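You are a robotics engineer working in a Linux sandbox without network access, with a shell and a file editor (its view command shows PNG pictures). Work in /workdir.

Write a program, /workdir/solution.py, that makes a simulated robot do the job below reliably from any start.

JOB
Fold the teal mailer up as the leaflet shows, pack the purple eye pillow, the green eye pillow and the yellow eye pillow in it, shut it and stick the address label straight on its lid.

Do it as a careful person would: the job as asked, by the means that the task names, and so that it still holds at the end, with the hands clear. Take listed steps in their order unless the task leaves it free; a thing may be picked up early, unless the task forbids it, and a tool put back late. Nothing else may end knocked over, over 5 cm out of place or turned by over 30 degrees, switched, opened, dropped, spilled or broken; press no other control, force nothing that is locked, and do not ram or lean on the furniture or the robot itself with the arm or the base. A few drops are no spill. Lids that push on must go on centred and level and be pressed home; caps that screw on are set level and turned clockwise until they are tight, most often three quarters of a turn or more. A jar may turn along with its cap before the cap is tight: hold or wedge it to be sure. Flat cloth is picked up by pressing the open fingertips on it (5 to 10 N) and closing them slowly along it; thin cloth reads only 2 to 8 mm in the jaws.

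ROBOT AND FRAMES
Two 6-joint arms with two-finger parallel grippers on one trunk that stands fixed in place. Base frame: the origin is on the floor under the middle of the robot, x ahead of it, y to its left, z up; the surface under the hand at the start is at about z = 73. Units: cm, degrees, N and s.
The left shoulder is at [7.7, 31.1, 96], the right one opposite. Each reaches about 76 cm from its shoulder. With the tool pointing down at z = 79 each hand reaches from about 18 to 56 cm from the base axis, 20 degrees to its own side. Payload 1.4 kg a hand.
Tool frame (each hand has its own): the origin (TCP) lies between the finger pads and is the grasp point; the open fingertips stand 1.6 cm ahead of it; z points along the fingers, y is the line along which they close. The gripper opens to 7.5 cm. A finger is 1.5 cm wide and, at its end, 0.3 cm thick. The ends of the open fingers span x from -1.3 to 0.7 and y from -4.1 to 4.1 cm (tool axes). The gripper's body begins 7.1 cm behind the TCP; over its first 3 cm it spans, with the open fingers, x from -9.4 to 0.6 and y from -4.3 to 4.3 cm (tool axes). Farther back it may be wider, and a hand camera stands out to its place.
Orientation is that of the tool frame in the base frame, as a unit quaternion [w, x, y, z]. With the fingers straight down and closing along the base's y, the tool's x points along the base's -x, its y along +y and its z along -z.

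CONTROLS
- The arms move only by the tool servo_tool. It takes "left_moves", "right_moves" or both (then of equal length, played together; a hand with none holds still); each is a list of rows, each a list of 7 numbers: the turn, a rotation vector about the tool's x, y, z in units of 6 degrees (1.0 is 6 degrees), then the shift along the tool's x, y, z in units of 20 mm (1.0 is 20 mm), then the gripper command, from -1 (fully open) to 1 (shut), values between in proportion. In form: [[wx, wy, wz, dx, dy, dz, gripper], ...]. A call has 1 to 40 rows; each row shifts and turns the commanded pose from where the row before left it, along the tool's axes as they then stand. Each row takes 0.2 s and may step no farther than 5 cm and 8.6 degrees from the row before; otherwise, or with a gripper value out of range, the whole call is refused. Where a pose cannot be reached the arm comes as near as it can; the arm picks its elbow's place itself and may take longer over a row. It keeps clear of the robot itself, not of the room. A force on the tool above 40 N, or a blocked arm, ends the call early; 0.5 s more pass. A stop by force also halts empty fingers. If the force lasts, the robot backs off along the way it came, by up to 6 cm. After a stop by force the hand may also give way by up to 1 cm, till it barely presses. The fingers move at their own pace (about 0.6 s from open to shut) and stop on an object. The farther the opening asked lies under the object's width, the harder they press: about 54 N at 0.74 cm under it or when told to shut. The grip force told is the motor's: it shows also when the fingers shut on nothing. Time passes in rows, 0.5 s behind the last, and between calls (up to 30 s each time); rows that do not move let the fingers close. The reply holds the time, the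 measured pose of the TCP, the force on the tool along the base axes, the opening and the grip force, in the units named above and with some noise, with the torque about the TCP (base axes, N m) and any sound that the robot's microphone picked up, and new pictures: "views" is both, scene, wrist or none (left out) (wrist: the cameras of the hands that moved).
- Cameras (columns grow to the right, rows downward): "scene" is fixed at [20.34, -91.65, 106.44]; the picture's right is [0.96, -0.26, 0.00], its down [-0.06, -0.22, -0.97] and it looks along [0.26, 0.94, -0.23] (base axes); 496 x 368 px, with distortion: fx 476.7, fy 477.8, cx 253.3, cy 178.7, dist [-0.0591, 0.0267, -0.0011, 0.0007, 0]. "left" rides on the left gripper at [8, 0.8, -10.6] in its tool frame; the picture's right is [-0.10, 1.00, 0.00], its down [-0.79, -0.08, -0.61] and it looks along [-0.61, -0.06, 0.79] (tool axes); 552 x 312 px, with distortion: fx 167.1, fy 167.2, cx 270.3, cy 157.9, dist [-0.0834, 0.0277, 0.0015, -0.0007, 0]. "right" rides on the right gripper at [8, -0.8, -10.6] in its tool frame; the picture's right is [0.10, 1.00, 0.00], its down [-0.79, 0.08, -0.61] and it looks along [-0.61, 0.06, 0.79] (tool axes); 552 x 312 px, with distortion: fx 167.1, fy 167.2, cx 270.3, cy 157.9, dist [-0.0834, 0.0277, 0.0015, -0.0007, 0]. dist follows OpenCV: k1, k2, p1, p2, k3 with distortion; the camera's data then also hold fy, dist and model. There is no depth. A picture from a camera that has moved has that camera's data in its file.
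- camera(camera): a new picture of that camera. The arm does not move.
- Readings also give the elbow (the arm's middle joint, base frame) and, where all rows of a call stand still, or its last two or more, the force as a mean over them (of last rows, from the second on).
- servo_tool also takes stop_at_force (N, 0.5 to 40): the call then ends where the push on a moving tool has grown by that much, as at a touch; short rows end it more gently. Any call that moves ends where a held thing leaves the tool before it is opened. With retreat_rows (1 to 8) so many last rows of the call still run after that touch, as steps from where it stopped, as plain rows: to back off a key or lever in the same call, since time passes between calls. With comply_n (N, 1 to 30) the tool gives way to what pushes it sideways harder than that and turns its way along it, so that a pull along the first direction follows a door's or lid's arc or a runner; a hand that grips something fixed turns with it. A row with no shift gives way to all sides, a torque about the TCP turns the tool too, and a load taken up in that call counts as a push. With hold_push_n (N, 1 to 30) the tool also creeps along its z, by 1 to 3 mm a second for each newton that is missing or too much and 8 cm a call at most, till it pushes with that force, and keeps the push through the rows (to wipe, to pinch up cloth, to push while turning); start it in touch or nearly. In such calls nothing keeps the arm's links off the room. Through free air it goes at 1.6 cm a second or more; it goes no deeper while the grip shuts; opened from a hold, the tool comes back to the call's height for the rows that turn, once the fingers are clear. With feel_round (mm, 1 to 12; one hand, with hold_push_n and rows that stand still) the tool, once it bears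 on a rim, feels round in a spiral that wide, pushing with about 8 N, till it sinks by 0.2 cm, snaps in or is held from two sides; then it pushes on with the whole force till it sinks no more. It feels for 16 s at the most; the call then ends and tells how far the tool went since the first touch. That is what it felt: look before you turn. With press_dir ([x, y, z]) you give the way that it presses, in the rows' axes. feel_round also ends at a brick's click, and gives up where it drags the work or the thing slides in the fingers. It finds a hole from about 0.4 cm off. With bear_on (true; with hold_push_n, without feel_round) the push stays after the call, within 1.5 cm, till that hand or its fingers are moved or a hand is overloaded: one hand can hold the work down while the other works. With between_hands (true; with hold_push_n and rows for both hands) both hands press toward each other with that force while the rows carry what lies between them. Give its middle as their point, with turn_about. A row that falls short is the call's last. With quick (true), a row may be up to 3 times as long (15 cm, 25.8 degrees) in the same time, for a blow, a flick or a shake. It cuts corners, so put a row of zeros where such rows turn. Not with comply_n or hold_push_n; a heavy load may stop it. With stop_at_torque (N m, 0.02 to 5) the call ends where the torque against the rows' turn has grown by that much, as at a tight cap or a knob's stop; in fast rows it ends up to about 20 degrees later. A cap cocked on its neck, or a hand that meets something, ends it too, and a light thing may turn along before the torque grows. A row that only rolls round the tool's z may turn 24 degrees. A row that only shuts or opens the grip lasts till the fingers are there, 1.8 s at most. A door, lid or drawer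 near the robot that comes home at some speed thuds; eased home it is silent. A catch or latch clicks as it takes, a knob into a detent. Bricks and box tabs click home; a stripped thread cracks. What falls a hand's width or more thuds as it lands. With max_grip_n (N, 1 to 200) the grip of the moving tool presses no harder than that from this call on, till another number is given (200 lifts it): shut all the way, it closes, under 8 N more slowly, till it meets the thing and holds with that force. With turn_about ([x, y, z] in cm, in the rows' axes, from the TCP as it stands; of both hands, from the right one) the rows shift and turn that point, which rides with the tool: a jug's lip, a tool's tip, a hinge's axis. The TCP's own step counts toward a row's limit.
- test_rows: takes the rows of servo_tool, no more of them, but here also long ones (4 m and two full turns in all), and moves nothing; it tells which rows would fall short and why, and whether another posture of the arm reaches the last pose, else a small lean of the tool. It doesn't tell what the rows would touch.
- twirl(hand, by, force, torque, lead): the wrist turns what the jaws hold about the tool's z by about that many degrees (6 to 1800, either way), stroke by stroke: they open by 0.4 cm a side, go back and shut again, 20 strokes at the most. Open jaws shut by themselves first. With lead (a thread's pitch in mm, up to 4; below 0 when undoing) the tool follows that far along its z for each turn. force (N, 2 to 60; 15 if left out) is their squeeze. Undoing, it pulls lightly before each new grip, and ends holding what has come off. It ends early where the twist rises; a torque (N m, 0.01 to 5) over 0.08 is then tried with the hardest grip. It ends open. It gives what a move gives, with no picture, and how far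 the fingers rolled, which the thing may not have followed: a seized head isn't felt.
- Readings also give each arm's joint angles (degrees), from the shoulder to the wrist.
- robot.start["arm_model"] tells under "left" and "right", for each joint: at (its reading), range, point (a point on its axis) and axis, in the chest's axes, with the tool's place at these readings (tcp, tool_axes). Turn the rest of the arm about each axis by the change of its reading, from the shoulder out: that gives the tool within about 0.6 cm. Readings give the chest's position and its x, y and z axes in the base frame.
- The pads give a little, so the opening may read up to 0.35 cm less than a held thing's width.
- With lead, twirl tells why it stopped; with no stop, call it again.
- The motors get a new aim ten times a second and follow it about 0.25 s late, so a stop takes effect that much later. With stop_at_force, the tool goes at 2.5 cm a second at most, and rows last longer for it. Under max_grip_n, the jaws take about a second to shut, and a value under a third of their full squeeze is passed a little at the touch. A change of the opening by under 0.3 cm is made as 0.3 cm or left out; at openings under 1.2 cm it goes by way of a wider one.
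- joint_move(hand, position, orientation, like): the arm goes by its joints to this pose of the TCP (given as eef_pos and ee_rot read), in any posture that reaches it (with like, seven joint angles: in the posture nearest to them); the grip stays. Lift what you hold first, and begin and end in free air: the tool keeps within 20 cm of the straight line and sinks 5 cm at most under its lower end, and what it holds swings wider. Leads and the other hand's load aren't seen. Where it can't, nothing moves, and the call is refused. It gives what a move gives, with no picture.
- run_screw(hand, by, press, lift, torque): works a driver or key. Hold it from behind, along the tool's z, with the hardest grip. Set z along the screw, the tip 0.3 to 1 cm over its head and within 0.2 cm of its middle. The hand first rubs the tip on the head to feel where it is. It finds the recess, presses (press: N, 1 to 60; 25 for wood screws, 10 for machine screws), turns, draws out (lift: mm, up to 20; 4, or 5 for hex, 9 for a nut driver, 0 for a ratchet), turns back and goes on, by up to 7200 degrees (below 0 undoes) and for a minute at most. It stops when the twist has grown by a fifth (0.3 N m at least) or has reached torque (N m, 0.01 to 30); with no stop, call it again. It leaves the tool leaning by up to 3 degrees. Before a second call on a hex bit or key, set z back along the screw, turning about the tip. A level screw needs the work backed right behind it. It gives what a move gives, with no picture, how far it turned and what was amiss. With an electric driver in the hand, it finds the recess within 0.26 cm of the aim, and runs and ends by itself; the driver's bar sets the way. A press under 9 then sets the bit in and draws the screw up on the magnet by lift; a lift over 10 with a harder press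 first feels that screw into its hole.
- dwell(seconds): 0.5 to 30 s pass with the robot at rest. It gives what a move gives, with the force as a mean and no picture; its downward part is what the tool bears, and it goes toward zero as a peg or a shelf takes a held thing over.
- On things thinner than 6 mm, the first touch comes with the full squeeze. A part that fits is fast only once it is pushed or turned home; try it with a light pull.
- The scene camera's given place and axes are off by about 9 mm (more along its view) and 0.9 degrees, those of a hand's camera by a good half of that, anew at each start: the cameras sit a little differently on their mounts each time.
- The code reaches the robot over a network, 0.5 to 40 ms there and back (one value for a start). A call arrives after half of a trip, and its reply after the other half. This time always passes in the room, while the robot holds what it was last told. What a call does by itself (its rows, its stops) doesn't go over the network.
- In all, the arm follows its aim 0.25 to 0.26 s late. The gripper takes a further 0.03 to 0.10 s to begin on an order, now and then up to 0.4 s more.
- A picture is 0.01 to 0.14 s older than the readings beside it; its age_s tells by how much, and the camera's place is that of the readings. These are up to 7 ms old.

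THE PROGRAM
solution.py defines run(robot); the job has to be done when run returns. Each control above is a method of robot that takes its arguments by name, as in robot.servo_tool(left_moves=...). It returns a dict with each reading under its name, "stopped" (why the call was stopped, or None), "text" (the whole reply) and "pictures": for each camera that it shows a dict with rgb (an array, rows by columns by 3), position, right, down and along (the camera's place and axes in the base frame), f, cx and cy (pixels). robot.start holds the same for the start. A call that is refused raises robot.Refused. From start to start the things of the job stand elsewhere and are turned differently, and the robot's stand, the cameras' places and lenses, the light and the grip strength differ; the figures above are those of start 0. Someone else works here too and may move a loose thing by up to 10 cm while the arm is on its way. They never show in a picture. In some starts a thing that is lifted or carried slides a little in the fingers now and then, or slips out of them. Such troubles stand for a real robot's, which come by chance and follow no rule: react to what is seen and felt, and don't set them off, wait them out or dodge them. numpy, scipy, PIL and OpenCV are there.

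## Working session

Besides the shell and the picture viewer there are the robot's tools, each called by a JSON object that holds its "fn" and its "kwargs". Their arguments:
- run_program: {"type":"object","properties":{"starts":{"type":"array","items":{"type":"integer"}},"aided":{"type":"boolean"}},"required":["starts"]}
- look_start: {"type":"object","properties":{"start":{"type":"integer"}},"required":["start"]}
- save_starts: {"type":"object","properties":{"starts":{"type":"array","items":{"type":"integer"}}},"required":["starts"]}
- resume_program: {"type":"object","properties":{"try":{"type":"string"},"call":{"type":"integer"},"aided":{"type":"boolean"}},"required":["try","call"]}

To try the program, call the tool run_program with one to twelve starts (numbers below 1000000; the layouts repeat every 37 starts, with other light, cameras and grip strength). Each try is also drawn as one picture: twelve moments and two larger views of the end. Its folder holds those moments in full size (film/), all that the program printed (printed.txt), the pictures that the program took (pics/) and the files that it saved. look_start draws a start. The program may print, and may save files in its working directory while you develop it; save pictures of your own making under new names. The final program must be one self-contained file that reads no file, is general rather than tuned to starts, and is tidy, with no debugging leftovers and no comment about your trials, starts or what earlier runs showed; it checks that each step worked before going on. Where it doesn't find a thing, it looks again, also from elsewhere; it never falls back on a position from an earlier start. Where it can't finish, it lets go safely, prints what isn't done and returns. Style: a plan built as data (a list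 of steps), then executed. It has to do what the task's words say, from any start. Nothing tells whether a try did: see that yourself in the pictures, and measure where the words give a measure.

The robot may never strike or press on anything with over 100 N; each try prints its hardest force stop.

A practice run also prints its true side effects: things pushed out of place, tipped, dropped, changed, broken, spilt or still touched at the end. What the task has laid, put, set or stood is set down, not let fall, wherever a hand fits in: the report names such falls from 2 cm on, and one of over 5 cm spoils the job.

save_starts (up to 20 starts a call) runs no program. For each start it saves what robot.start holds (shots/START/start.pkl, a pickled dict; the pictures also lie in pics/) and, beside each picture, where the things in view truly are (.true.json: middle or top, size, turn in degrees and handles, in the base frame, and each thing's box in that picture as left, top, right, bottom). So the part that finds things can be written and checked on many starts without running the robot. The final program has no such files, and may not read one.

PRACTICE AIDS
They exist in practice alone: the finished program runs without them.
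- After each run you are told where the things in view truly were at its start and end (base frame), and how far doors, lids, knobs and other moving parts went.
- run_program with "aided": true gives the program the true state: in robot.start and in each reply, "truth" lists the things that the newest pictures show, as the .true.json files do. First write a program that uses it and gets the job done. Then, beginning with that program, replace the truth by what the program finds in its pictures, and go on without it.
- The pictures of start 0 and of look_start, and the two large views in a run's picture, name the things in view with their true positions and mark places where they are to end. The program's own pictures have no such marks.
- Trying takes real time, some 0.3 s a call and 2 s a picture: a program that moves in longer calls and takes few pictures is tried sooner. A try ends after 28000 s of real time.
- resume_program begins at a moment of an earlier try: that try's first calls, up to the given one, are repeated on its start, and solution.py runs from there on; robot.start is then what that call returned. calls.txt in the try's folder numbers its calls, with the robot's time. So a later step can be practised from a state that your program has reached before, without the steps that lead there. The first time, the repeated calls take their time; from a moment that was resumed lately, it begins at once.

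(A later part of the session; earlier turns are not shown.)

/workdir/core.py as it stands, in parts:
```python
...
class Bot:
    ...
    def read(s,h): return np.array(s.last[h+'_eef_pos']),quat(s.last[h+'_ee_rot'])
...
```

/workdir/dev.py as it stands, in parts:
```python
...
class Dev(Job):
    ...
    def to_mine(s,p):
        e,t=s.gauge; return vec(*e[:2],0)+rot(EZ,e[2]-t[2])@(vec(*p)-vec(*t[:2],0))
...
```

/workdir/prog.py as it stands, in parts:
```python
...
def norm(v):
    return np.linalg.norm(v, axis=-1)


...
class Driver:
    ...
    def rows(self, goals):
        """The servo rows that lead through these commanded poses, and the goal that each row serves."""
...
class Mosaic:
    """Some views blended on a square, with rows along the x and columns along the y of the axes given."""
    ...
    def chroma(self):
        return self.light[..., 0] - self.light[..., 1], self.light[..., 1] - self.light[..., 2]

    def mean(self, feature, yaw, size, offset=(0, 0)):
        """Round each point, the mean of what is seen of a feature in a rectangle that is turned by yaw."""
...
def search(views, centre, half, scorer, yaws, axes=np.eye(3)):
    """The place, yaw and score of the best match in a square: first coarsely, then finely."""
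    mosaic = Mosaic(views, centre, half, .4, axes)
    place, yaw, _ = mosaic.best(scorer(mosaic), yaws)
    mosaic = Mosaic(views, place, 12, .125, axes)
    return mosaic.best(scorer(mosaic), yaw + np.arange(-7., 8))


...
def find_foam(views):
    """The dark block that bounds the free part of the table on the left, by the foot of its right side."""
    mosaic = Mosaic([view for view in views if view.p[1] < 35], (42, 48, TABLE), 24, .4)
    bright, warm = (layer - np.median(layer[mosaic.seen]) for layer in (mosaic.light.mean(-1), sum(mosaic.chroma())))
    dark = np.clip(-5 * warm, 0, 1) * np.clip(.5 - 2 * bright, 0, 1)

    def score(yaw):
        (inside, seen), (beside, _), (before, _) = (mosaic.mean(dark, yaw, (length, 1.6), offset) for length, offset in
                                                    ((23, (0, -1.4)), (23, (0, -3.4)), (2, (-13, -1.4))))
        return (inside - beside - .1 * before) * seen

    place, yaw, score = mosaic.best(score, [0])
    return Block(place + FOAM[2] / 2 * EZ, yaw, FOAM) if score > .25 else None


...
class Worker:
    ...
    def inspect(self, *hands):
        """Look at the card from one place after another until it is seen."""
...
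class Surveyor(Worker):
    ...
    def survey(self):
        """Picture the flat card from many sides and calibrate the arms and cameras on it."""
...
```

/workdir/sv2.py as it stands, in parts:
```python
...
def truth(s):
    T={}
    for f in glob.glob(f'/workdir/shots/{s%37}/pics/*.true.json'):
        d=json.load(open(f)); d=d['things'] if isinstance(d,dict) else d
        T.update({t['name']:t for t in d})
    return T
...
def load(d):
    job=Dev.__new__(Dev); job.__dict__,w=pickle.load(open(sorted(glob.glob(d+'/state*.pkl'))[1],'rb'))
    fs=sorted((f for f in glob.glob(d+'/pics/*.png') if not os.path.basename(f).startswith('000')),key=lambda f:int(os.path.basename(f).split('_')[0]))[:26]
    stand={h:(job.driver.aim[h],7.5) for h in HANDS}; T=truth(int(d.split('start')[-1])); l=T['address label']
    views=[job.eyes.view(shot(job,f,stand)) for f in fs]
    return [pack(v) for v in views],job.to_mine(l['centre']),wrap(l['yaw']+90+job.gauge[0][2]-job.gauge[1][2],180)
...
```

```bash
cd /workdir; cat src/8b_fold.py
```

```text
# ---------------------------------------------------------------- folding the tray

class Folder(Surveyor):
    """Folds the walls. A step that finds its work done already returns at once."""

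    def bent(self, name, angle):
        return self.card.angle[name] >= angle

    def check(self, h, angles, *least, doubt=10):
        """Look whether the creases rest at about these angles, and at least at those given after them."""
        self.expect(angles, doubt, {name: self.card.angle[name] for name in angles})
        if not self.look(h):
            self.inspect(h)
        for name, low in zip(angles, least):
            self.require_bent(name, low)

    def lies_at(self, part, slack=1):
        return (np.abs(self.sites[part] - self.card.place()) < slack * vec(1.5, 1.5, 4)).all()

    def shift(self, h, part):
        """Slide the card, which the hand holds, to the site for a part of the work."""
        if self.lies_at(part):
            return
        moved, way = self.card.copy(self.sites[part]), self.way[h]
        goal = way.turned(self.card.centre, rot(EZ, moved.yaw - self.card.yaw)).but(moved.centre - self.card.centre)
        self.move(h, goal, speed=5, turn=12)
        self.card = moved

    def hold_down(self, u, v, tilts, force):
        def make():
            ways = [pin(self.card, u, v, *tilts, roll) for roll in (0, 5, 10, 15, 20)]
            return self.choose(RIGHT, lambda way: [way.but(F=-force * EZ)], ways)[0][0]

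        self.approach(RIGHT, lambda: make().but(11 * EZ))
        way = make()
        self.move(RIGHT, way.but(1.2 * EZ), way.but(.6 * EZ), way, way.but(F=-force * EZ), speed=15)

    def pinch_up(self, h, way, length, turn):
        """Pinch a flat panel between its crease and its edge and roll the hand; False if the edge slips off."""
        def standing(p, o):
            return way.but(p=p, at=vec(way.at[0], np.sign(way.at[1]) * (o / 2 + .15), way.at[2]))

        out = unit(way.R[:, 1] * (1, 1, 0)) * -np.sign(way.at[1])
        axis, p = np.cross(out, EZ), way.p + out * (way.o - length - .6)
        self.move(h, way.but(2 * EZ), way.but(EZ), speed=15)
        self.driver.settle(h, .2)
        self.move(h, way, way.but(F=-13 * EZ, T=-.3 * axis), speed=4, hold=1)
        self.move(h, standing(p, length - .1).but(o=0, F=-13 * EZ, T=-.3 * axis), hold=8, grip=8)
        held = self.gap(h, length - .2)
        p = self.driver.point(h, standing(p, held).at)
        for a, give in ((14, .8), (turn, 1.5)):
            if self.gap(h, held) > max(held - give, length - 1.5):
                self.move(h, standing(p, held).but(R=rot(axis, a) @ way.R, o=0, F=-14 * EZ), turn=20)
        if self.gap(h, held) < max(held, length - .5) - 1.5:
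            self.lift(h, 2 * EZ)
            self.move(h, way.but(5 * EZ), grip=200)
            return False
        self.driver.wait(3)
        way = standing(p - .3 * out, 7.5).but(o=7.5, F=-4 * EZ)
        self.move(h, way.but(R=self.way[h].R), hold=1, grip=200)
        self.move(h, way, way.but(F=-12 * EZ))
        self.lift(h, 8 * EZ)
        return True

    def prise(self, name, u, v, length, tilts, turn, enough):
        """Raise a panel on the left so far that a finger gets under it."""
        def make(tilt):
            return flat_pinch(self.card, u, v, length, self.card.ori(tilt), min(7.5, length + 1.3))

        def pressed(tilt):
            return [rolled(self.card, make(tilt), a).but(F=-14 * EZ) for a in (0, turn)]

        for _ in range(5):
            if self.bent(name, enough):
                return
            (tilt,), _ = self.choose(LEFT, pressed, tilts)
            self.approach(LEFT, lambda: make(tilt).but(9 * EZ))
            raised = self.pinch_up(LEFT, make(tilt), length, turn)
            self.check(LEFT, {name: .55 * turn - 6 if raised else self.card.angle[name]}, doubt=6)
        self.require_bent(name, enough)

    def lay_straight(self):
        """Press on the flat card with both hands and draw it to its site."""
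        def make(card, h, u, v, tilt):
            return pin(card, u, SIDE[h] * v, tilt, SIDE[h] * 10)

        def stroke(h, *place):
            start, end = (make(card, h, *place) for card in (self.card, there))
            force = 12 * ((end.p - start.p) / max(norm(end.p - start.p), 2) * .55 - EZ)
            return [start.but(2 * EZ), start, start.but(F=-12 * EZ), start.but(F=force), end.but(F=force),
                    end.but(F=-6 * EZ), end, end.but(9 * EZ)]

        def stops(h, *place):
            return [way.but(x * EX) for way in stroke(h, *place)[3:5] for x in (0, 2.5)]

        there = self.card.copy(self.sites['flat'])
        for _ in range(4):
            if self.lies_at('flat'):
                return
            places = {h: self.choose(h, lambda *place: stops(h, *place), (0, -4, 4, 9), (14, 9), (-15, -30, 0, 12))[0]
                      for h in HANDS}
            self.go(LEFT, make(self.card, LEFT, *places[LEFT]).but(9 * EZ))
            self.approach(RIGHT, lambda: make(self.card, RIGHT, *places[RIGHT]).but(9 * EZ))
            ways = {h: stroke(h, *places[h]) for h in HANDS}
            self.driver.move({h: ways[h][:1] for h in HANDS}, speed=15)
            self.driver.move({h: ways[h][1:-1] for h in HANDS}, speed=5, turn=12)
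            self.driver.move({h: ways[h][-1:] for h in HANDS}, speed=15)
            before, self.card = self.card.place(), there
            if not self.look(*HANDS, places=np.linspace(before, there.place(), 4)[:3]):
                self.inspect(*HANDS)
        self.require(self.lies_at('flat', 2), 'the mailer does not follow the hands')

    def onto_lid(self):
        self.approach(LEFT, lambda: round_lid(self.card, self.card.angle['back'])[0])
        self.move(LEFT, *round_lid(self.card, self.card.angle['back']))

    def off_lid(self, a):
        far, near = round_lid(self.card, a)
        self.move(LEFT, near, hold=1)
        self.move(LEFT, far)

    def raise_back(self):
        """Get under the left wing and lift the lid, and the back wall with it, right over."""
        self.hold_down(-3.5, -9.2, (-12, -50), 20)
        self.approach(LEFT, lambda: under_wing(self.card, 16.7).but(9 * EZ))
        self.move(LEFT, under_wing(self.card, 16.7), under_wing(self.card, 11), speed=6)
        self.move(LEFT, under_lid(self.card, 8), hold=3)
        self.move(LEFT, *(under_lid(self.card, a) for a in (16, 25, 35, 45, 55)), speed=6)
        over = [under_lid(self.card, a) for a in range(66, 147, 10)]
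        self.move(LEFT, *over[:None if self.rooms(LEFT, over[-1:])[0] > -1.2 else -1], speed=8)
        self.move(LEFT, *(under_lid(self.card, a, 70) for a in (115, 100, 85, 70)), speed=8)
        self.off_lid(68)
        self.lift(RIGHT, 11 * EZ)
        self.check(LEFT, {'back': 69, 'lid': 0, 'left wing': 15}, 45)

    def crease_back(self):
        """Press the back wall nearly flat, so that it springs back to nearly upright."""
        self.hold_down(-5.2, -14.8, (5, -35), 22)
        a = min(self.card.angle['back'] - 10, 65)
        self.go(LEFT, behind_wall(self.card, a, 180, out=8))
        self.move(LEFT, behind_wall(self.card, a, 180), *(behind_wall(self.card, a, 72) for a in range(70, 141, 10)),
                  speed=8)
        for a, push in ((148, 5), (152, 11), (156, 16)):
            self.move(LEFT, behind_wall(self.card, a, 0, push), speed=4, hold=2)
        self.move(LEFT, *(behind_wall(self.card, a, 90) for a in (145, 132, 119, 106, 93, 80, 72)),
                  behind_wall(self.card, 72, 180, out=8), speed=9)
        self.lift(RIGHT, 11 * EZ)
        self.expect({'left back ear': -12, 'right back ear': -12, 'right wing': -4}, 6)
        self.check(LEFT, {'back': 80}, 72, doubt=6)

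    def carry_by_lid(self):
        self.onto_lid()
        a = self.card.angle['back']
        way = under_lid(self.card, a, 180, 0, 0)
        self.move(LEFT, way.but(o=2.5, at=tip(.9)))
        self.move(LEFT, way, hold=2, grip=200)
        self.require_grip(LEFT, 'lid')
        self.shift(LEFT, 'front')
        self.require_grip(LEFT, 'lid')
        self.off_lid(a)
        self.check(LEFT, {'back': a}, 65, doubt=4)

    def over_front(self):
        """The right hand's rear finger comes to stand on the base, with the other one before the front wall."""
        self.approach(RIGHT, lambda: wall_clamp(self.card, 7.5, 0, -5.9).but(11 * EZ))
        way = wall_clamp(self.card, 7.5, 0, -5.9)
        self.move(RIGHT, way.but(4.5 * EZ), way.but(EZ), way, way.but(F=-11 * EZ), speed=14)

    def raise_front(self):
        """Lift the front wall by its left ear, and hand it over to the right hand."""
        self.prise('left front ear', -9.5, 10.5, 6.02, (0, -10), 40, 9)
        self.go(LEFT, ear_handle(self.card, 0, 2.2, 5).but(7 * EZ))
        self.hold_down(.5, -6, (-22, -25), 21)
        self.look(LEFT, aim=LEFT)
        self.move(LEFT, *(ear_handle(self.card, 0, 2.2, out).but(.5 * EZ) for out in (5, 0)))
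        self.move(LEFT, ear_handle(self.card, 0), hold=4, grip=15)
        self.require_grip(LEFT, 'front ear')
        self.expect({'front': 35, 'left front ear': 28}, 8)
        self.move(LEFT, *(ear_handle(self.card, a) for a in range(10, 71, 10)), speed=5)
        self.driver.wait(3)
        self.move(LEFT, ear_handle(self.card, 35).slack())
        self.lift(RIGHT, 11 * EZ)
        self.over_front()
        self.require_grip(LEFT, 'front ear')
        self.move(LEFT, *(ear_handle(self.card, a) for a in (46, 58, 70)), speed=6)
        self.move(RIGHT, wall_clamp(self.card, 3.2, 11), hold=2)
        self.move(LEFT, ear_handle(self.card, 68, 3), ear_handle(self.card, 68, 3, 5).but(1.5 * EZ), grip=200)
        self.move(LEFT, hover(self.way[LEFT], 7), speed=14)
        self.expect({'left front ear': 16}, 6)

    def clamp_front(self):
        """Shut the right hand on the front wall: it comes upright between the fingers."""
        if self.bent('front', 25):
            self.over_front()
        else:
            self.raise_front()
        self.move(RIGHT, *(wall_clamp(self.card, o) for o in np.arange(self.way[RIGHT].o - .4, 1.8, -.4)),
                  wall_clamp(self.card, 0, 11, -6.65), hold=4, grip=200)
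        self.move(RIGHT, self.way[RIGHT].but(F=-17 * EZ))
        self.require_grip(RIGHT, 'front wall')
        self.accept(RIGHT)
        self.expect({'front': 87}, 4)

    def fold_ear(self, h, wall):
        """Push an ear right over, so that it springs back to about a right angle."""
        name, back = f'{h} {wall} ear', wall == 'back'
        for _ in range(3):
            if self.bent(name, 76):
                return
            start = -26 if self.card.angle[name] < 50 else 5
            self.approach(h, lambda: hover(beside_ear(self.card, h, wall, start), 6 if back else 3))
            angles = start, *np.linspace(start + 16, 165 if back else 152, 13)
            self.move(h, beside_ear(self.card, h, wall, start), *(behind_ear(self.card, h, wall, a) for a in angles),
                      speed=7, hold=3)
            self.lift(h, self.card.towards(-1.5 if back else 1.5, 0, 7))
            self.check(h, {name: 84})
        self.require_bent(name, 68)

    def tap_back(self):
        """Freshen the back wall's crease."""
        self.onto_lid()
        self.move(LEFT, *(under_lid(self.card, a, 75, 6, 0) for a in (88, 100, 85)))
        self.off_lid(79)
        self.check(LEFT, {'back': 78}, 66, doubt=6)

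    def draw_down(self, level):
        """Lower the left hand, against friction, until its fingertips are at this level; gives where they are."""
        for _ in range(5):
            high = self.driver.point(LEFT, tip())[2] - level
            if high < .07:
                break
            self.move(LEFT, self.way[LEFT].but(-min(high, .3) * EZ), speed=1, hold=1)
        return self.driver.point(LEFT, tip())

    def hold_ears(self):
        """Pinch the tips of both left ears and draw them down: that holds both walls just short of upright."""
        def over():
            return ear_tips(self.card, self.card.angle['back'], 5).but(self.card.towards(-2, .5, 9))

        self.approach(LEFT, over)
        card, a = self.card, min(self.card.angle['back'], 87)
        way = ear_tips(card, a, 5).but(card.towards(0, .5))
        self.move(LEFT, way.but(card.towards(-1, 0, 4)), way)
        self.driver.settle(LEFT, .2)
        self.move(LEFT, ear_tips(card, a, 1.3), hold=2)
        self.move(LEFT, ear_tips(card, a), hold=6, grip=8)
        level = self.driver.point(LEFT, tip())[2] - .15 - .105 * (87 - a)
        self.move(LEFT, *(ear_tips(card, b, 0, 3) for b in np.linspace(a, 87, 4)[1:]), speed=3, hold=1)
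        reached = self.draw_down(level)
        self.move(LEFT, self.way[LEFT].but(), hold=2, grip=200)
        self.require_grip(LEFT, 'ears', .4, .3)
        self.move(RIGHT, self.way[RIGHT].slack(o=3), hold=2)
        self.lift(RIGHT, 10 * EZ)
        self.move(LEFT, self.way[LEFT].slack(p=vec(*self.way[LEFT].p[:2], reached[2] + .5)))
        self.shift(LEFT, RIGHT)
        self.move(LEFT, self.way[LEFT].but(-.3 * EZ, F=-12 * EZ))
        self.expect({'left back ear': 90, 'left front ear': 90}, 5, {'front': 55})
        self.check(RIGHT, {'front': 87, 'back': 87}, 74, doubt=5)

    def clear_wing(self, h):
        """Bend a wing, and the lid with it, a little backwards: else the side wall catches on its edge."""
        if self.bent(f'{h} outer', 20):
            return
        way = before_wing(self.card, h, 3)
        self.go(h, way.but(self.card.towards(-2, SIDE[h], 2)))
        self.move(h, way, before_wing(self.card, h, 11.2), speed=7, hold=2)
        self.move(h, way)
        self.expect({f'{h} wing': -3, 'lid': -6}, 4)

    def roll_side(self, h):
        """Roll a side wall up, over the ears and down inside. The other hand tips the tray if the wall lies flat."""
        g, held = OTHER[h], self.way[OTHER[h]]
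        self.approach(h, lambda: hover(under_side(self.card, h, 25.7), 9))
        card = self.card
        flat = card.on(f'{h} inner', 0, SIDE[h] * 24.3)[2] < TABLE + 4
        ways, tipped = rolls(card, h, flat), held.turned(card.at(0, SIDE[g] * 10.8), rot(card.towards(SIDE[h], 0), 7))
        if flat:
            self.move(g, held.but(F=-3 * EZ), tipped.but(F=-3 * EZ), turn=15)
        self.move(h, under_side(card, h, 25.7), under_side(card, h, 22.6 if flat else 20.5))
        self.driver.move({g: [held.but(F=-3 * EZ) if flat else held, held], h: ways[:2]}, turn=15)
        self.move(h, *ways[2:6], speed=8)
        self.move(h, *ways[6:], speed=5)
        self.expect({f'{h} outer': 47, f'{h} top': 45, f'{h} inner': 40}, 15)

    def shut_side(self, h):
        """Shut the fingers on the double wall. If its tabs catch on the base, it is lifted a little."""
        def closing(o, z):
            return Way(self.card.at(1.9, SIDE[h] * 11, z), self.card.ori(-44), o, tip(SIDE[h] * o / 2))

        self.move(h, closing(2.6, 3.2), closing(1.7, 3.5), closing(0, 3.8).but(self.card.towards(0, -.5 * SIDE[h])),
                  hold=4, grip=35, speed=2)
        if 1.1 < self.gap(h, .9) < 2.3:
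            self.move(h, self.way[h].but(.7 * EZ), hold=4, grip=200)
        self.require_grip(h, 'side wall', 1.1, .5)

    def press_side(self, h, ease, force):
        """Squeeze the wall, so that its tabs stand over their slots, lean on it and ease the grip till they sink."""
        palm = palm_on_side(self.card, h, 1.4)
        self.move(h, palm.but(.3 * EZ), speed=4, hold=1)
        self.move(h, self.way[h].but(o=0), hold=4, grip=200)
        self.require_grip(h, 'side wall', 1.1, .5)
        self.move(h, palm.but(o=0, F=-force * EZ), hold=1)
        self.move(h, self.way[h].but(o=self.gap(h, .85) - ease), hold=4)
        self.move(h, self.way[h].but(o=1.4, F=-14 * EZ), hold=3)

    def latch_side(self, h):
        self.move(h, self.way[h].slack(o=1.4), hold=2)
        for ease, force in ((.08, 18), (.07, 18), (.11, 21), (.07, 21), (.14, 21)):
            if not self.locked(h):
                with contextlib.suppress(Trouble):
                    self.press_side(h, ease, force)

    def lock_side(self, h):
        self.clicks_before.setdefault(h, self.driver.clicks)
        for _ in range(3):
            self.roll_side(h)
            with contextlib.suppress(Trouble):
                self.shut_side(h)
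                self.latch_side(h)
            self.move(h, self.way[h].slack(.8 * EZ))
            self.move(h, self.way[h].but(o=max(self.driver.opening(h), 2.5)), hold=2, grip=200)
            if self.locked(h):
                return self.expect(ROLLED[h], 2)
            self.off_side(h)
        raise Trouble(f'the {h} side wall does not lock')

    def seat_side(self, h):
        """Press a wall that has clicked right down."""
        palm = palm_on_side(self.card, h, 1.4)
        self.move(h, palm.but(.3 * EZ), palm, palm.but(F=-16 * EZ), speed=4, hold=3)

    def locked(self, h):
        return self.driver.clicks > self.clicks_before.get(h, np.inf)

    def grip_side(self, u, z, tilt):
        """The right hand, which stands round the right wall, takes hold of it."""
        way = side_grip(self.card, RIGHT, u, z, tilt, 2.6)
        self.move(RIGHT, way.but(EZ), way)
        self.move(RIGHT, way.but(o=0), hold=3, grip=200)
        self.require_grip(RIGHT, 'side wall', .95, .35)

    def slide_tray(self, part, force):
        self.move(RIGHT, self.way[RIGHT].but(F=-EZ))
        self.shift(RIGHT, part)
        self.move(RIGHT, self.way[RIGHT].but(F=-force * EZ))
        self.require_grip(RIGHT, 'side wall', .95, .35)

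    def take_tray(self, part, u, z, tilt, force):
        """Slide the tray to a site by its right wall, and keep it pressed to the table there."""
        self.approach(RIGHT, lambda: side_grip(self.card, RIGHT, u, 3, tilt, 2.6).but(self.card.towards(-2, 0, 7)))
        self.grip_side(u, z, tilt)
        self.slide_tray(part, force)

    def off_side(self, h):
        way, o = self.way[h].slack(), min(self.driver.opening(h) + 2, 7.5)
        self.move(h, way)
        self.move(h, way.but(o=o), hold=1, grip=200)
        self.move(h, way.but(self.card.towards(-4, 0, 9), o=o), speed=14)
```

```bash
cd /workdir; cat > t19.py <<'E'
from sv2 import *
D=pickle.load(open('/tmp/survey.pkl','rb'))
for k,(views,c,yaw) in D.items():
    if k[:3] in('080','091'): continue
    T=truth(int(k.split('start')[-1])); off=c-vec(*T['address label']['centre']); f=T['foam insert']
    job=Dev.__new__(Dev); job.__dict__,w=pickle.load(open(sorted(glob.glob('runs/'+k+'/state*.pkl'))[1],'rb'))
    b=find_foam(list(map(unpack,views))); t=job.to_mine(f['centre'])
    print(k,t[:2],round(f['yaw']),b and (b.centre-t)[:2],end=' | ')
print(f); print({n:(t.get('centre'),t.get('size')) for n,t in T.items() if 'mailer' not in n})
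E
python3 t19.py
```

```text
Traceback (most recent call last):
  File "/workdir/t19.py", line 5, in <module>
    T=truth(int(k.split('start')[-1])); off=c-vec(*T['address label']['centre']); f=T['foam insert']
                                                                                    ~^^^^^^^^^^^^^^^
KeyError: 'foam insert'
```

```bash
cd /workdir; cat > t19.py <<'E'
from sv2 import *
D=pickle.load(open('/tmp/survey.pkl','rb'))
for k,(views,c,yaw) in D.items():
    if k[:3] in('080','091'): continue
    T=truth(int(k.split('start')[-1])); f=T.get('foam insert')
    if not f: continue
    job=Dev.__new__(Dev); job.__dict__,w=pickle.load(open(sorted(glob.glob('runs/'+k+'/state*.pkl'))[1],'rb'))
    b=find_foam(list(map(unpack,views))); t=job.to_mine(f['centre'])
    print(k[9:],t[:2],round(f['yaw']),b and (b.centre-t)[:2],end=' | '); F,TT=f,T
print(F); print({n:(t.get('centre'),t.get('size')) for n,t in TT.items() if 'mailer' not in n})
E
python3 t19.py
```

```text
30 [35.6 53.2] -89 [-0.  -0.8] | 10 [41.8 53.9] -89 [ 0.2 -0.7] | 14 [41. 49.] -89 [-0.6 -0.6] | 3 [37.6 42.9] -89 [-0.8 -0.9] | 7 [36.1 53.3] -89 [-0.1 -0.9] | 9 [41.8 48.2] -89 [-0.6 -1. ] | 40 [37.1 44.3] -89 [-0.7 -1.1] | 44 [36.  53.5] -89 [-0.  -0.7] | 46 [42.3 48.5] -89 [-3.9  3.1] | 47 [42.8 53.1] -89 [-0.  -0.7] | 60 [47. 39.] -89 [-0.2 -1.8] | 63 [41.6 39.1] -89 [-0.4 -1.5] | 21 [41.2 54. ] -89 [ 0.  -0.8] | 24 [42.7 48. ] -89 [-1.1 -0.4] | 25 [36.  43.4] -89 [-0.8 -0.6] | 29 [36.2 43.1] -89 [-2.2  2.5] | {'name': 'foam insert', 'centre': [36.7, 43.5, 75.3], 'size': [5.6, 23.4, 4.6], 'yaw': -89.0, 'tilt': 0, 'foot_top_z': [73.0, 77.6], 'box': [364, -21, 505, 152]}
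{'eye pillow': ([53.7, 28.9, 73.9], [5.4, 11.8, 1.8]), 'address label': ([51.4, -34.8, 80.5], [6.0, 9.0, 0.0]), 'foam insert': ([36.7, 43.5, 75.3], [5.6, 23.4, 4.6])}
```

```bash
cd /workdir; cat > t20.py <<'E'
from sv2 import *
D=pickle.load(open('/tmp/survey.pkl','rb')); rows=[]
for k in sys.argv[1:]:
    views=list(map(unpack,D[k][0])); m=Mosaic([v for v in views if v.p[1]<35],(42,48,TABLE),24,.15)
    bright,warm=(l-np.median(l[m.seen]) for l in (m.light.mean(-1),sum(m.chroma()))); dark=np.clip(-5*warm,0,1)*np.clip(.5-2*bright,0,1)
    rows.append(np.vstack([np.uint8(np.clip((np.exp(m.light)-10)*1.6,0,255))[::-1,::-1,::-1],np.uint8(255*dark[::-1,::-1,None].repeat(3,2))]))
cv2.imwrite('v/a.png',np.hstack(rows))
E
python3 t20.py 106_start46 124_start29 097_start9 106_start60
```

```text
(no output)
```

View /workdir/v/a.png

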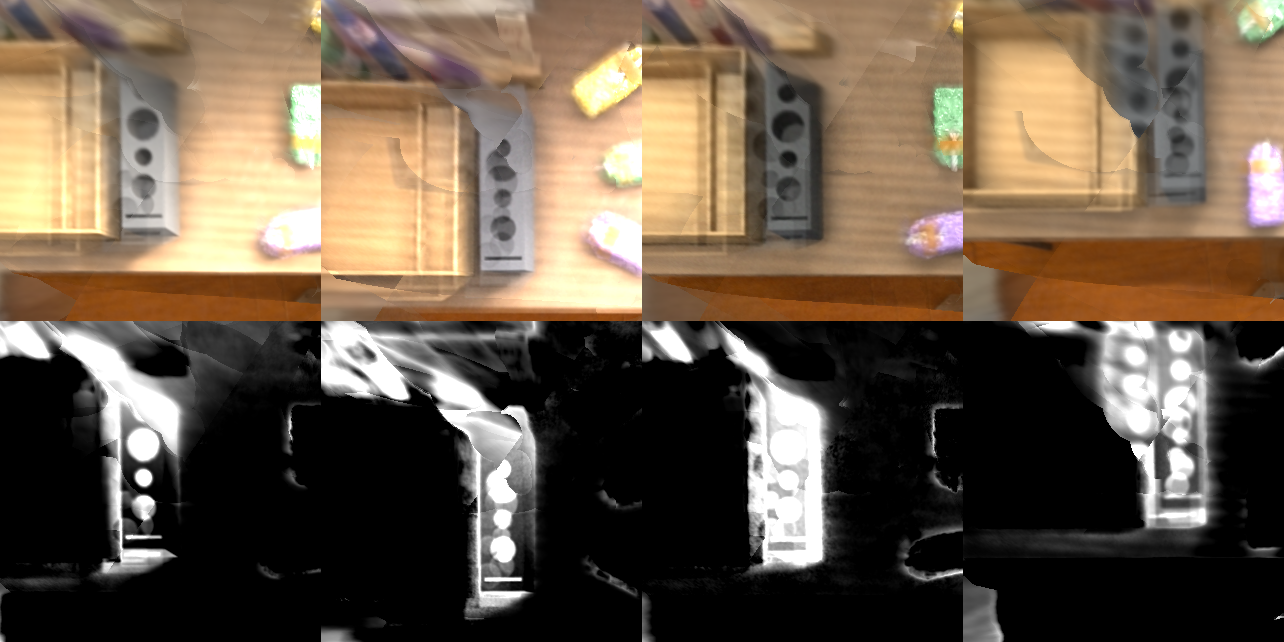

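```bash
cd /workdir; cat > t19.py <<'E'
from sv2 import *
import inspect
D=pickle.load(open('/tmp/survey.pkl','rb')); src=inspect.getsource(prog.find_foam); fs=[]
for g in ('.5 - 2 * bright','1 - 2 * bright','1.5 - 2 * bright','9'):
    ns=dict(vars(prog)); exec(src.replace('.5 - 2 * bright',g),ns); fs.append(ns['find_foam'])
FO={}
for k in D:
    s=int(k.split('start')[-1]); f=truth(s).get('foam insert')
    if not f:
        m=re.search(r'foam insert[^\n]*?\[([\d.-]+), ([\d.-]+), ([\d.-]+)\]',''.join(open(x).read() for x in glob.glob(f'runs/{k}/*.txt')))
        f=m and {'centre':[float(x) for x in m.groups()]}
    FO[k]=f
for k,(views,c,yaw) in D.items():
    if k[:3] in('080','091'): continue
    job=Dev.__new__(Dev); job.__dict__,w=pickle.load(open(sorted(glob.glob('runs/'+k+'/state*.pkl'))[1],'rb')); V=list(map(unpack,views))
    bs=[f(V) for f in fs]; t=job.to_mine(FO[k]['centre']) if FO[k] else bs[0].centre
    print(k[9:],'T' if FO[k] else '-',*[b and (b.centre-t)[:2] for b in bs])
E
python3 t19.py
```

```text
12 - [0. 0.] [-0.4  0. ] [-0.4  0. ] [-0.4  0. ]
2 - [0. 0.] [-0.4  0. ] [-0.8  0. ] [-0.8  0. ]
27 - [0. 0.] [0. 0.] [0. 0.] [ -5.6 -31.6]
30 T [-0.  -0.8] [-0.  -0.8] [-0.  -0.8] [-0.  -0.8]
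33 - [0. 0.] [0. 0.] [0. 0.] [0. 0.]
5 - [0. 0.] [-2.8  0. ] [-6.  0.] [-6.  0.]
10 T [ 0.2 -0.7] [ 0.2 -0.7] [ 0.2 -0.7] [ 0.2 -0.7]
11 - [0. 0.] [0. 0.] [0. 0.] [0. 0.]
13 - [0. 0.] [0. 0.] [0. 0.] [0. 0.]
14 T [-0.6 -0.6] [-1.  -0.6] [-1.  -0.6] [-1.  -0.6]
16 - [0. 0.] [0. 0.] [0. 0.] [0. 0.]
17 - [0. 0.] [-0.8  0.4] [-0.8  0.4] [-0.8  0.4]
3 T [-0.8 -0.9] [-1.2 -0.5] [-1.2 -0.5] [-1.2 -0.5]
4 - [0. 0.] [0. 0.] [0. 0.] [0. 0.]
7 T [-0.1 -0.9] [-0.1 -0.9] [-0.1 -0.9] [-0.1 -0.9]
9 T [-0.6 -1. ] [-0.6 -1. ] [-0.6 -1. ] [-0.6 -1. ]
40 T [-0.7 -1.1] [-0.7 -1.1] [-0.7 -1.1] [-0.7 -1.1]
41 - [0. 0.] [0. 0.] [0. 0.] [0. 0.]
44 T [-0.  -0.7] [-0.4 -0.7] [-0.4 -0.7] [-0.4 -0.7]
46 T [-3.9  3.1] [-0.7 -1.3] [-1.1 -1.3] [-1.1 -0.9]
47 T [-0.  -0.7] [-0.  -0.7] [-0.  -0.7] [-0.  -0.7]
48 - [0. 0.] [-3.6 -0.4] [-3.6 -0.4] [-3.6 -0.4]
50 - [0. 0.] [0. 0.] [0. 0.] [0. 0.]
53 - [0. 0.] [0. 0.] [0. 0.] [0. 0.]
54 - [0. 0.] [-0.4  0.4] [-0.4  0.4] [-0.4  0.4]
57 - [0. 0.] [-5.6  0. ] [-6.  0.] [-6.  0.]
60 T [-0.2 -1.8] [-0.2 -1.8] [  5. -13.] [ -5.  -12.6]
63 T [-0.4 -1.5] [-0.4 -1.9] [  6.  -12.7] [ -4.4 -12.7]
15 - [0. 0.] [0. 0.] [0. 0.] [0. 0.]
18 - [0. 0.] [0.4 0. ] [0.4 0. ] [0.4 0. ]
19 - [0. 0.] [ 0.  -0.4] [ 0.  -0.4] [-0.4  0. ]
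21 T [ 0.  -0.8] [-0.4 -0.8] [-0.4 -0.8] [-0.4 -0.8]
22 - [0. 0.] [-1.2  0.4] [-1.2  0.4] [-1.2  0.4]
24 T [-1.1 -0.4] [-1.1 -0.4] [-1.1 -0.4] [-1.1 -0.4]
25 T [-0.8 -0.6] [-0.8 -0.6] [-0.8 -0.6] [-0.8 -0.6]
28 - [0. 0.] [-0.4  0. ] [-0.4  0. ] [-0.4  0. ]
29 T [-2.2  2.5] [ 0.2 -1.1] [-0.2 -1.1] [-0.2 -1.1]
31 - [0. 0.] [-0.4  0. ] [-0.4  0. ] [-0.4  0. ]
90 - [0. 0.] [0. 0.] [0. 0.] [0. 0.]
94 - [0. 0.] [0. 0.] [0. 0.] [0. 0.]
```

```bash
cd /workdir; python3 - <<'E'
s=open('t19.py').read()
s=s.replace("for g in ('.5 - 2 * bright','1 - 2 * bright','1.5 - 2 * bright','9'):","for g,w in (('.5 - 2 * bright','.1'),('.75 - 2 * bright','.1'),('.75 - 2 * bright','.25'),('1 - 2 * bright','.25'),('.8 - bright','.25')):").replace("src.replace('.5 - 2 * bright',g)","src.replace('.5 - 2 * bright',g).replace('.1 * before',w+' * before')")
s=s.replace("    print(k[9:]","    if max(norm((b.centre-t)[:2]-(vec(-.4,-.8) if FO[k] else 0)) if b else 9 for b in bs)>1: print(k[9:]").replace("'T' if FO[k] else '-',","'T' if FO[k] else '-',t[:2],")
open('t19.py','w').write(s)
E
python3 t19.py;python3 t20.py 089_start5 106_start48 106_start57 124_start22
```

```text
5 - [42.8 53.2] [0. 0.] [-1.6  0. ] [-2.  0.] [-2.8  0. ] [-6.  0.]
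3 T [37.6 42.9] [-0.8 -0.9] [-1.2 -0.5] [-1.6 -0.5] [-1.6 -0.5] [-1.6 -0.5]
46 T [42.3 48.5] [-3.9  3.1] [-0.3 -1.3] [-0.3 -1.3] [-0.7 -1.3] [-0.7 -1.3]
48 - [38.8 53.2] [0. 0.] [-3.6 -0.4] [-3.6 -0.4] [-4.  -0.4] [-3.6 -0.4]
57 - [35.6 52.8] [0. 0.] [-2.  0.] [-2.  0.] [-6.  0.] [-6.  0.]
60 T [47. 39.] [-0.2 -1.8] [-0.2 -1.8] [-0.2 -1.8] [-4.2 -1.8] [-0.2 -1.4]
63 T [41.6 39.1] [-0.4 -1.5] [-0.8 -1.5] [-0.8 -1.5] [-0.8 -1.9] [-0.8 -1.5]
22 - [30.8 42. ] [0. 0.] [-0.4  0. ] [-1.2  0.4] [-1.2  0.4] [-1.2  0.4]
25 T [36.  43.4] [-0.8 -0.6] [-0.8 -0.6] [-1.2 -0.6] [-1.6 -0.6] [-1.2 -0.6]
29 T [36.2 43.1] [-2.2  2.5] [ 4.2 -1.1] [ 4.2 -1.1] [-0.2 -1.1] [-0.2 -1.1]
```

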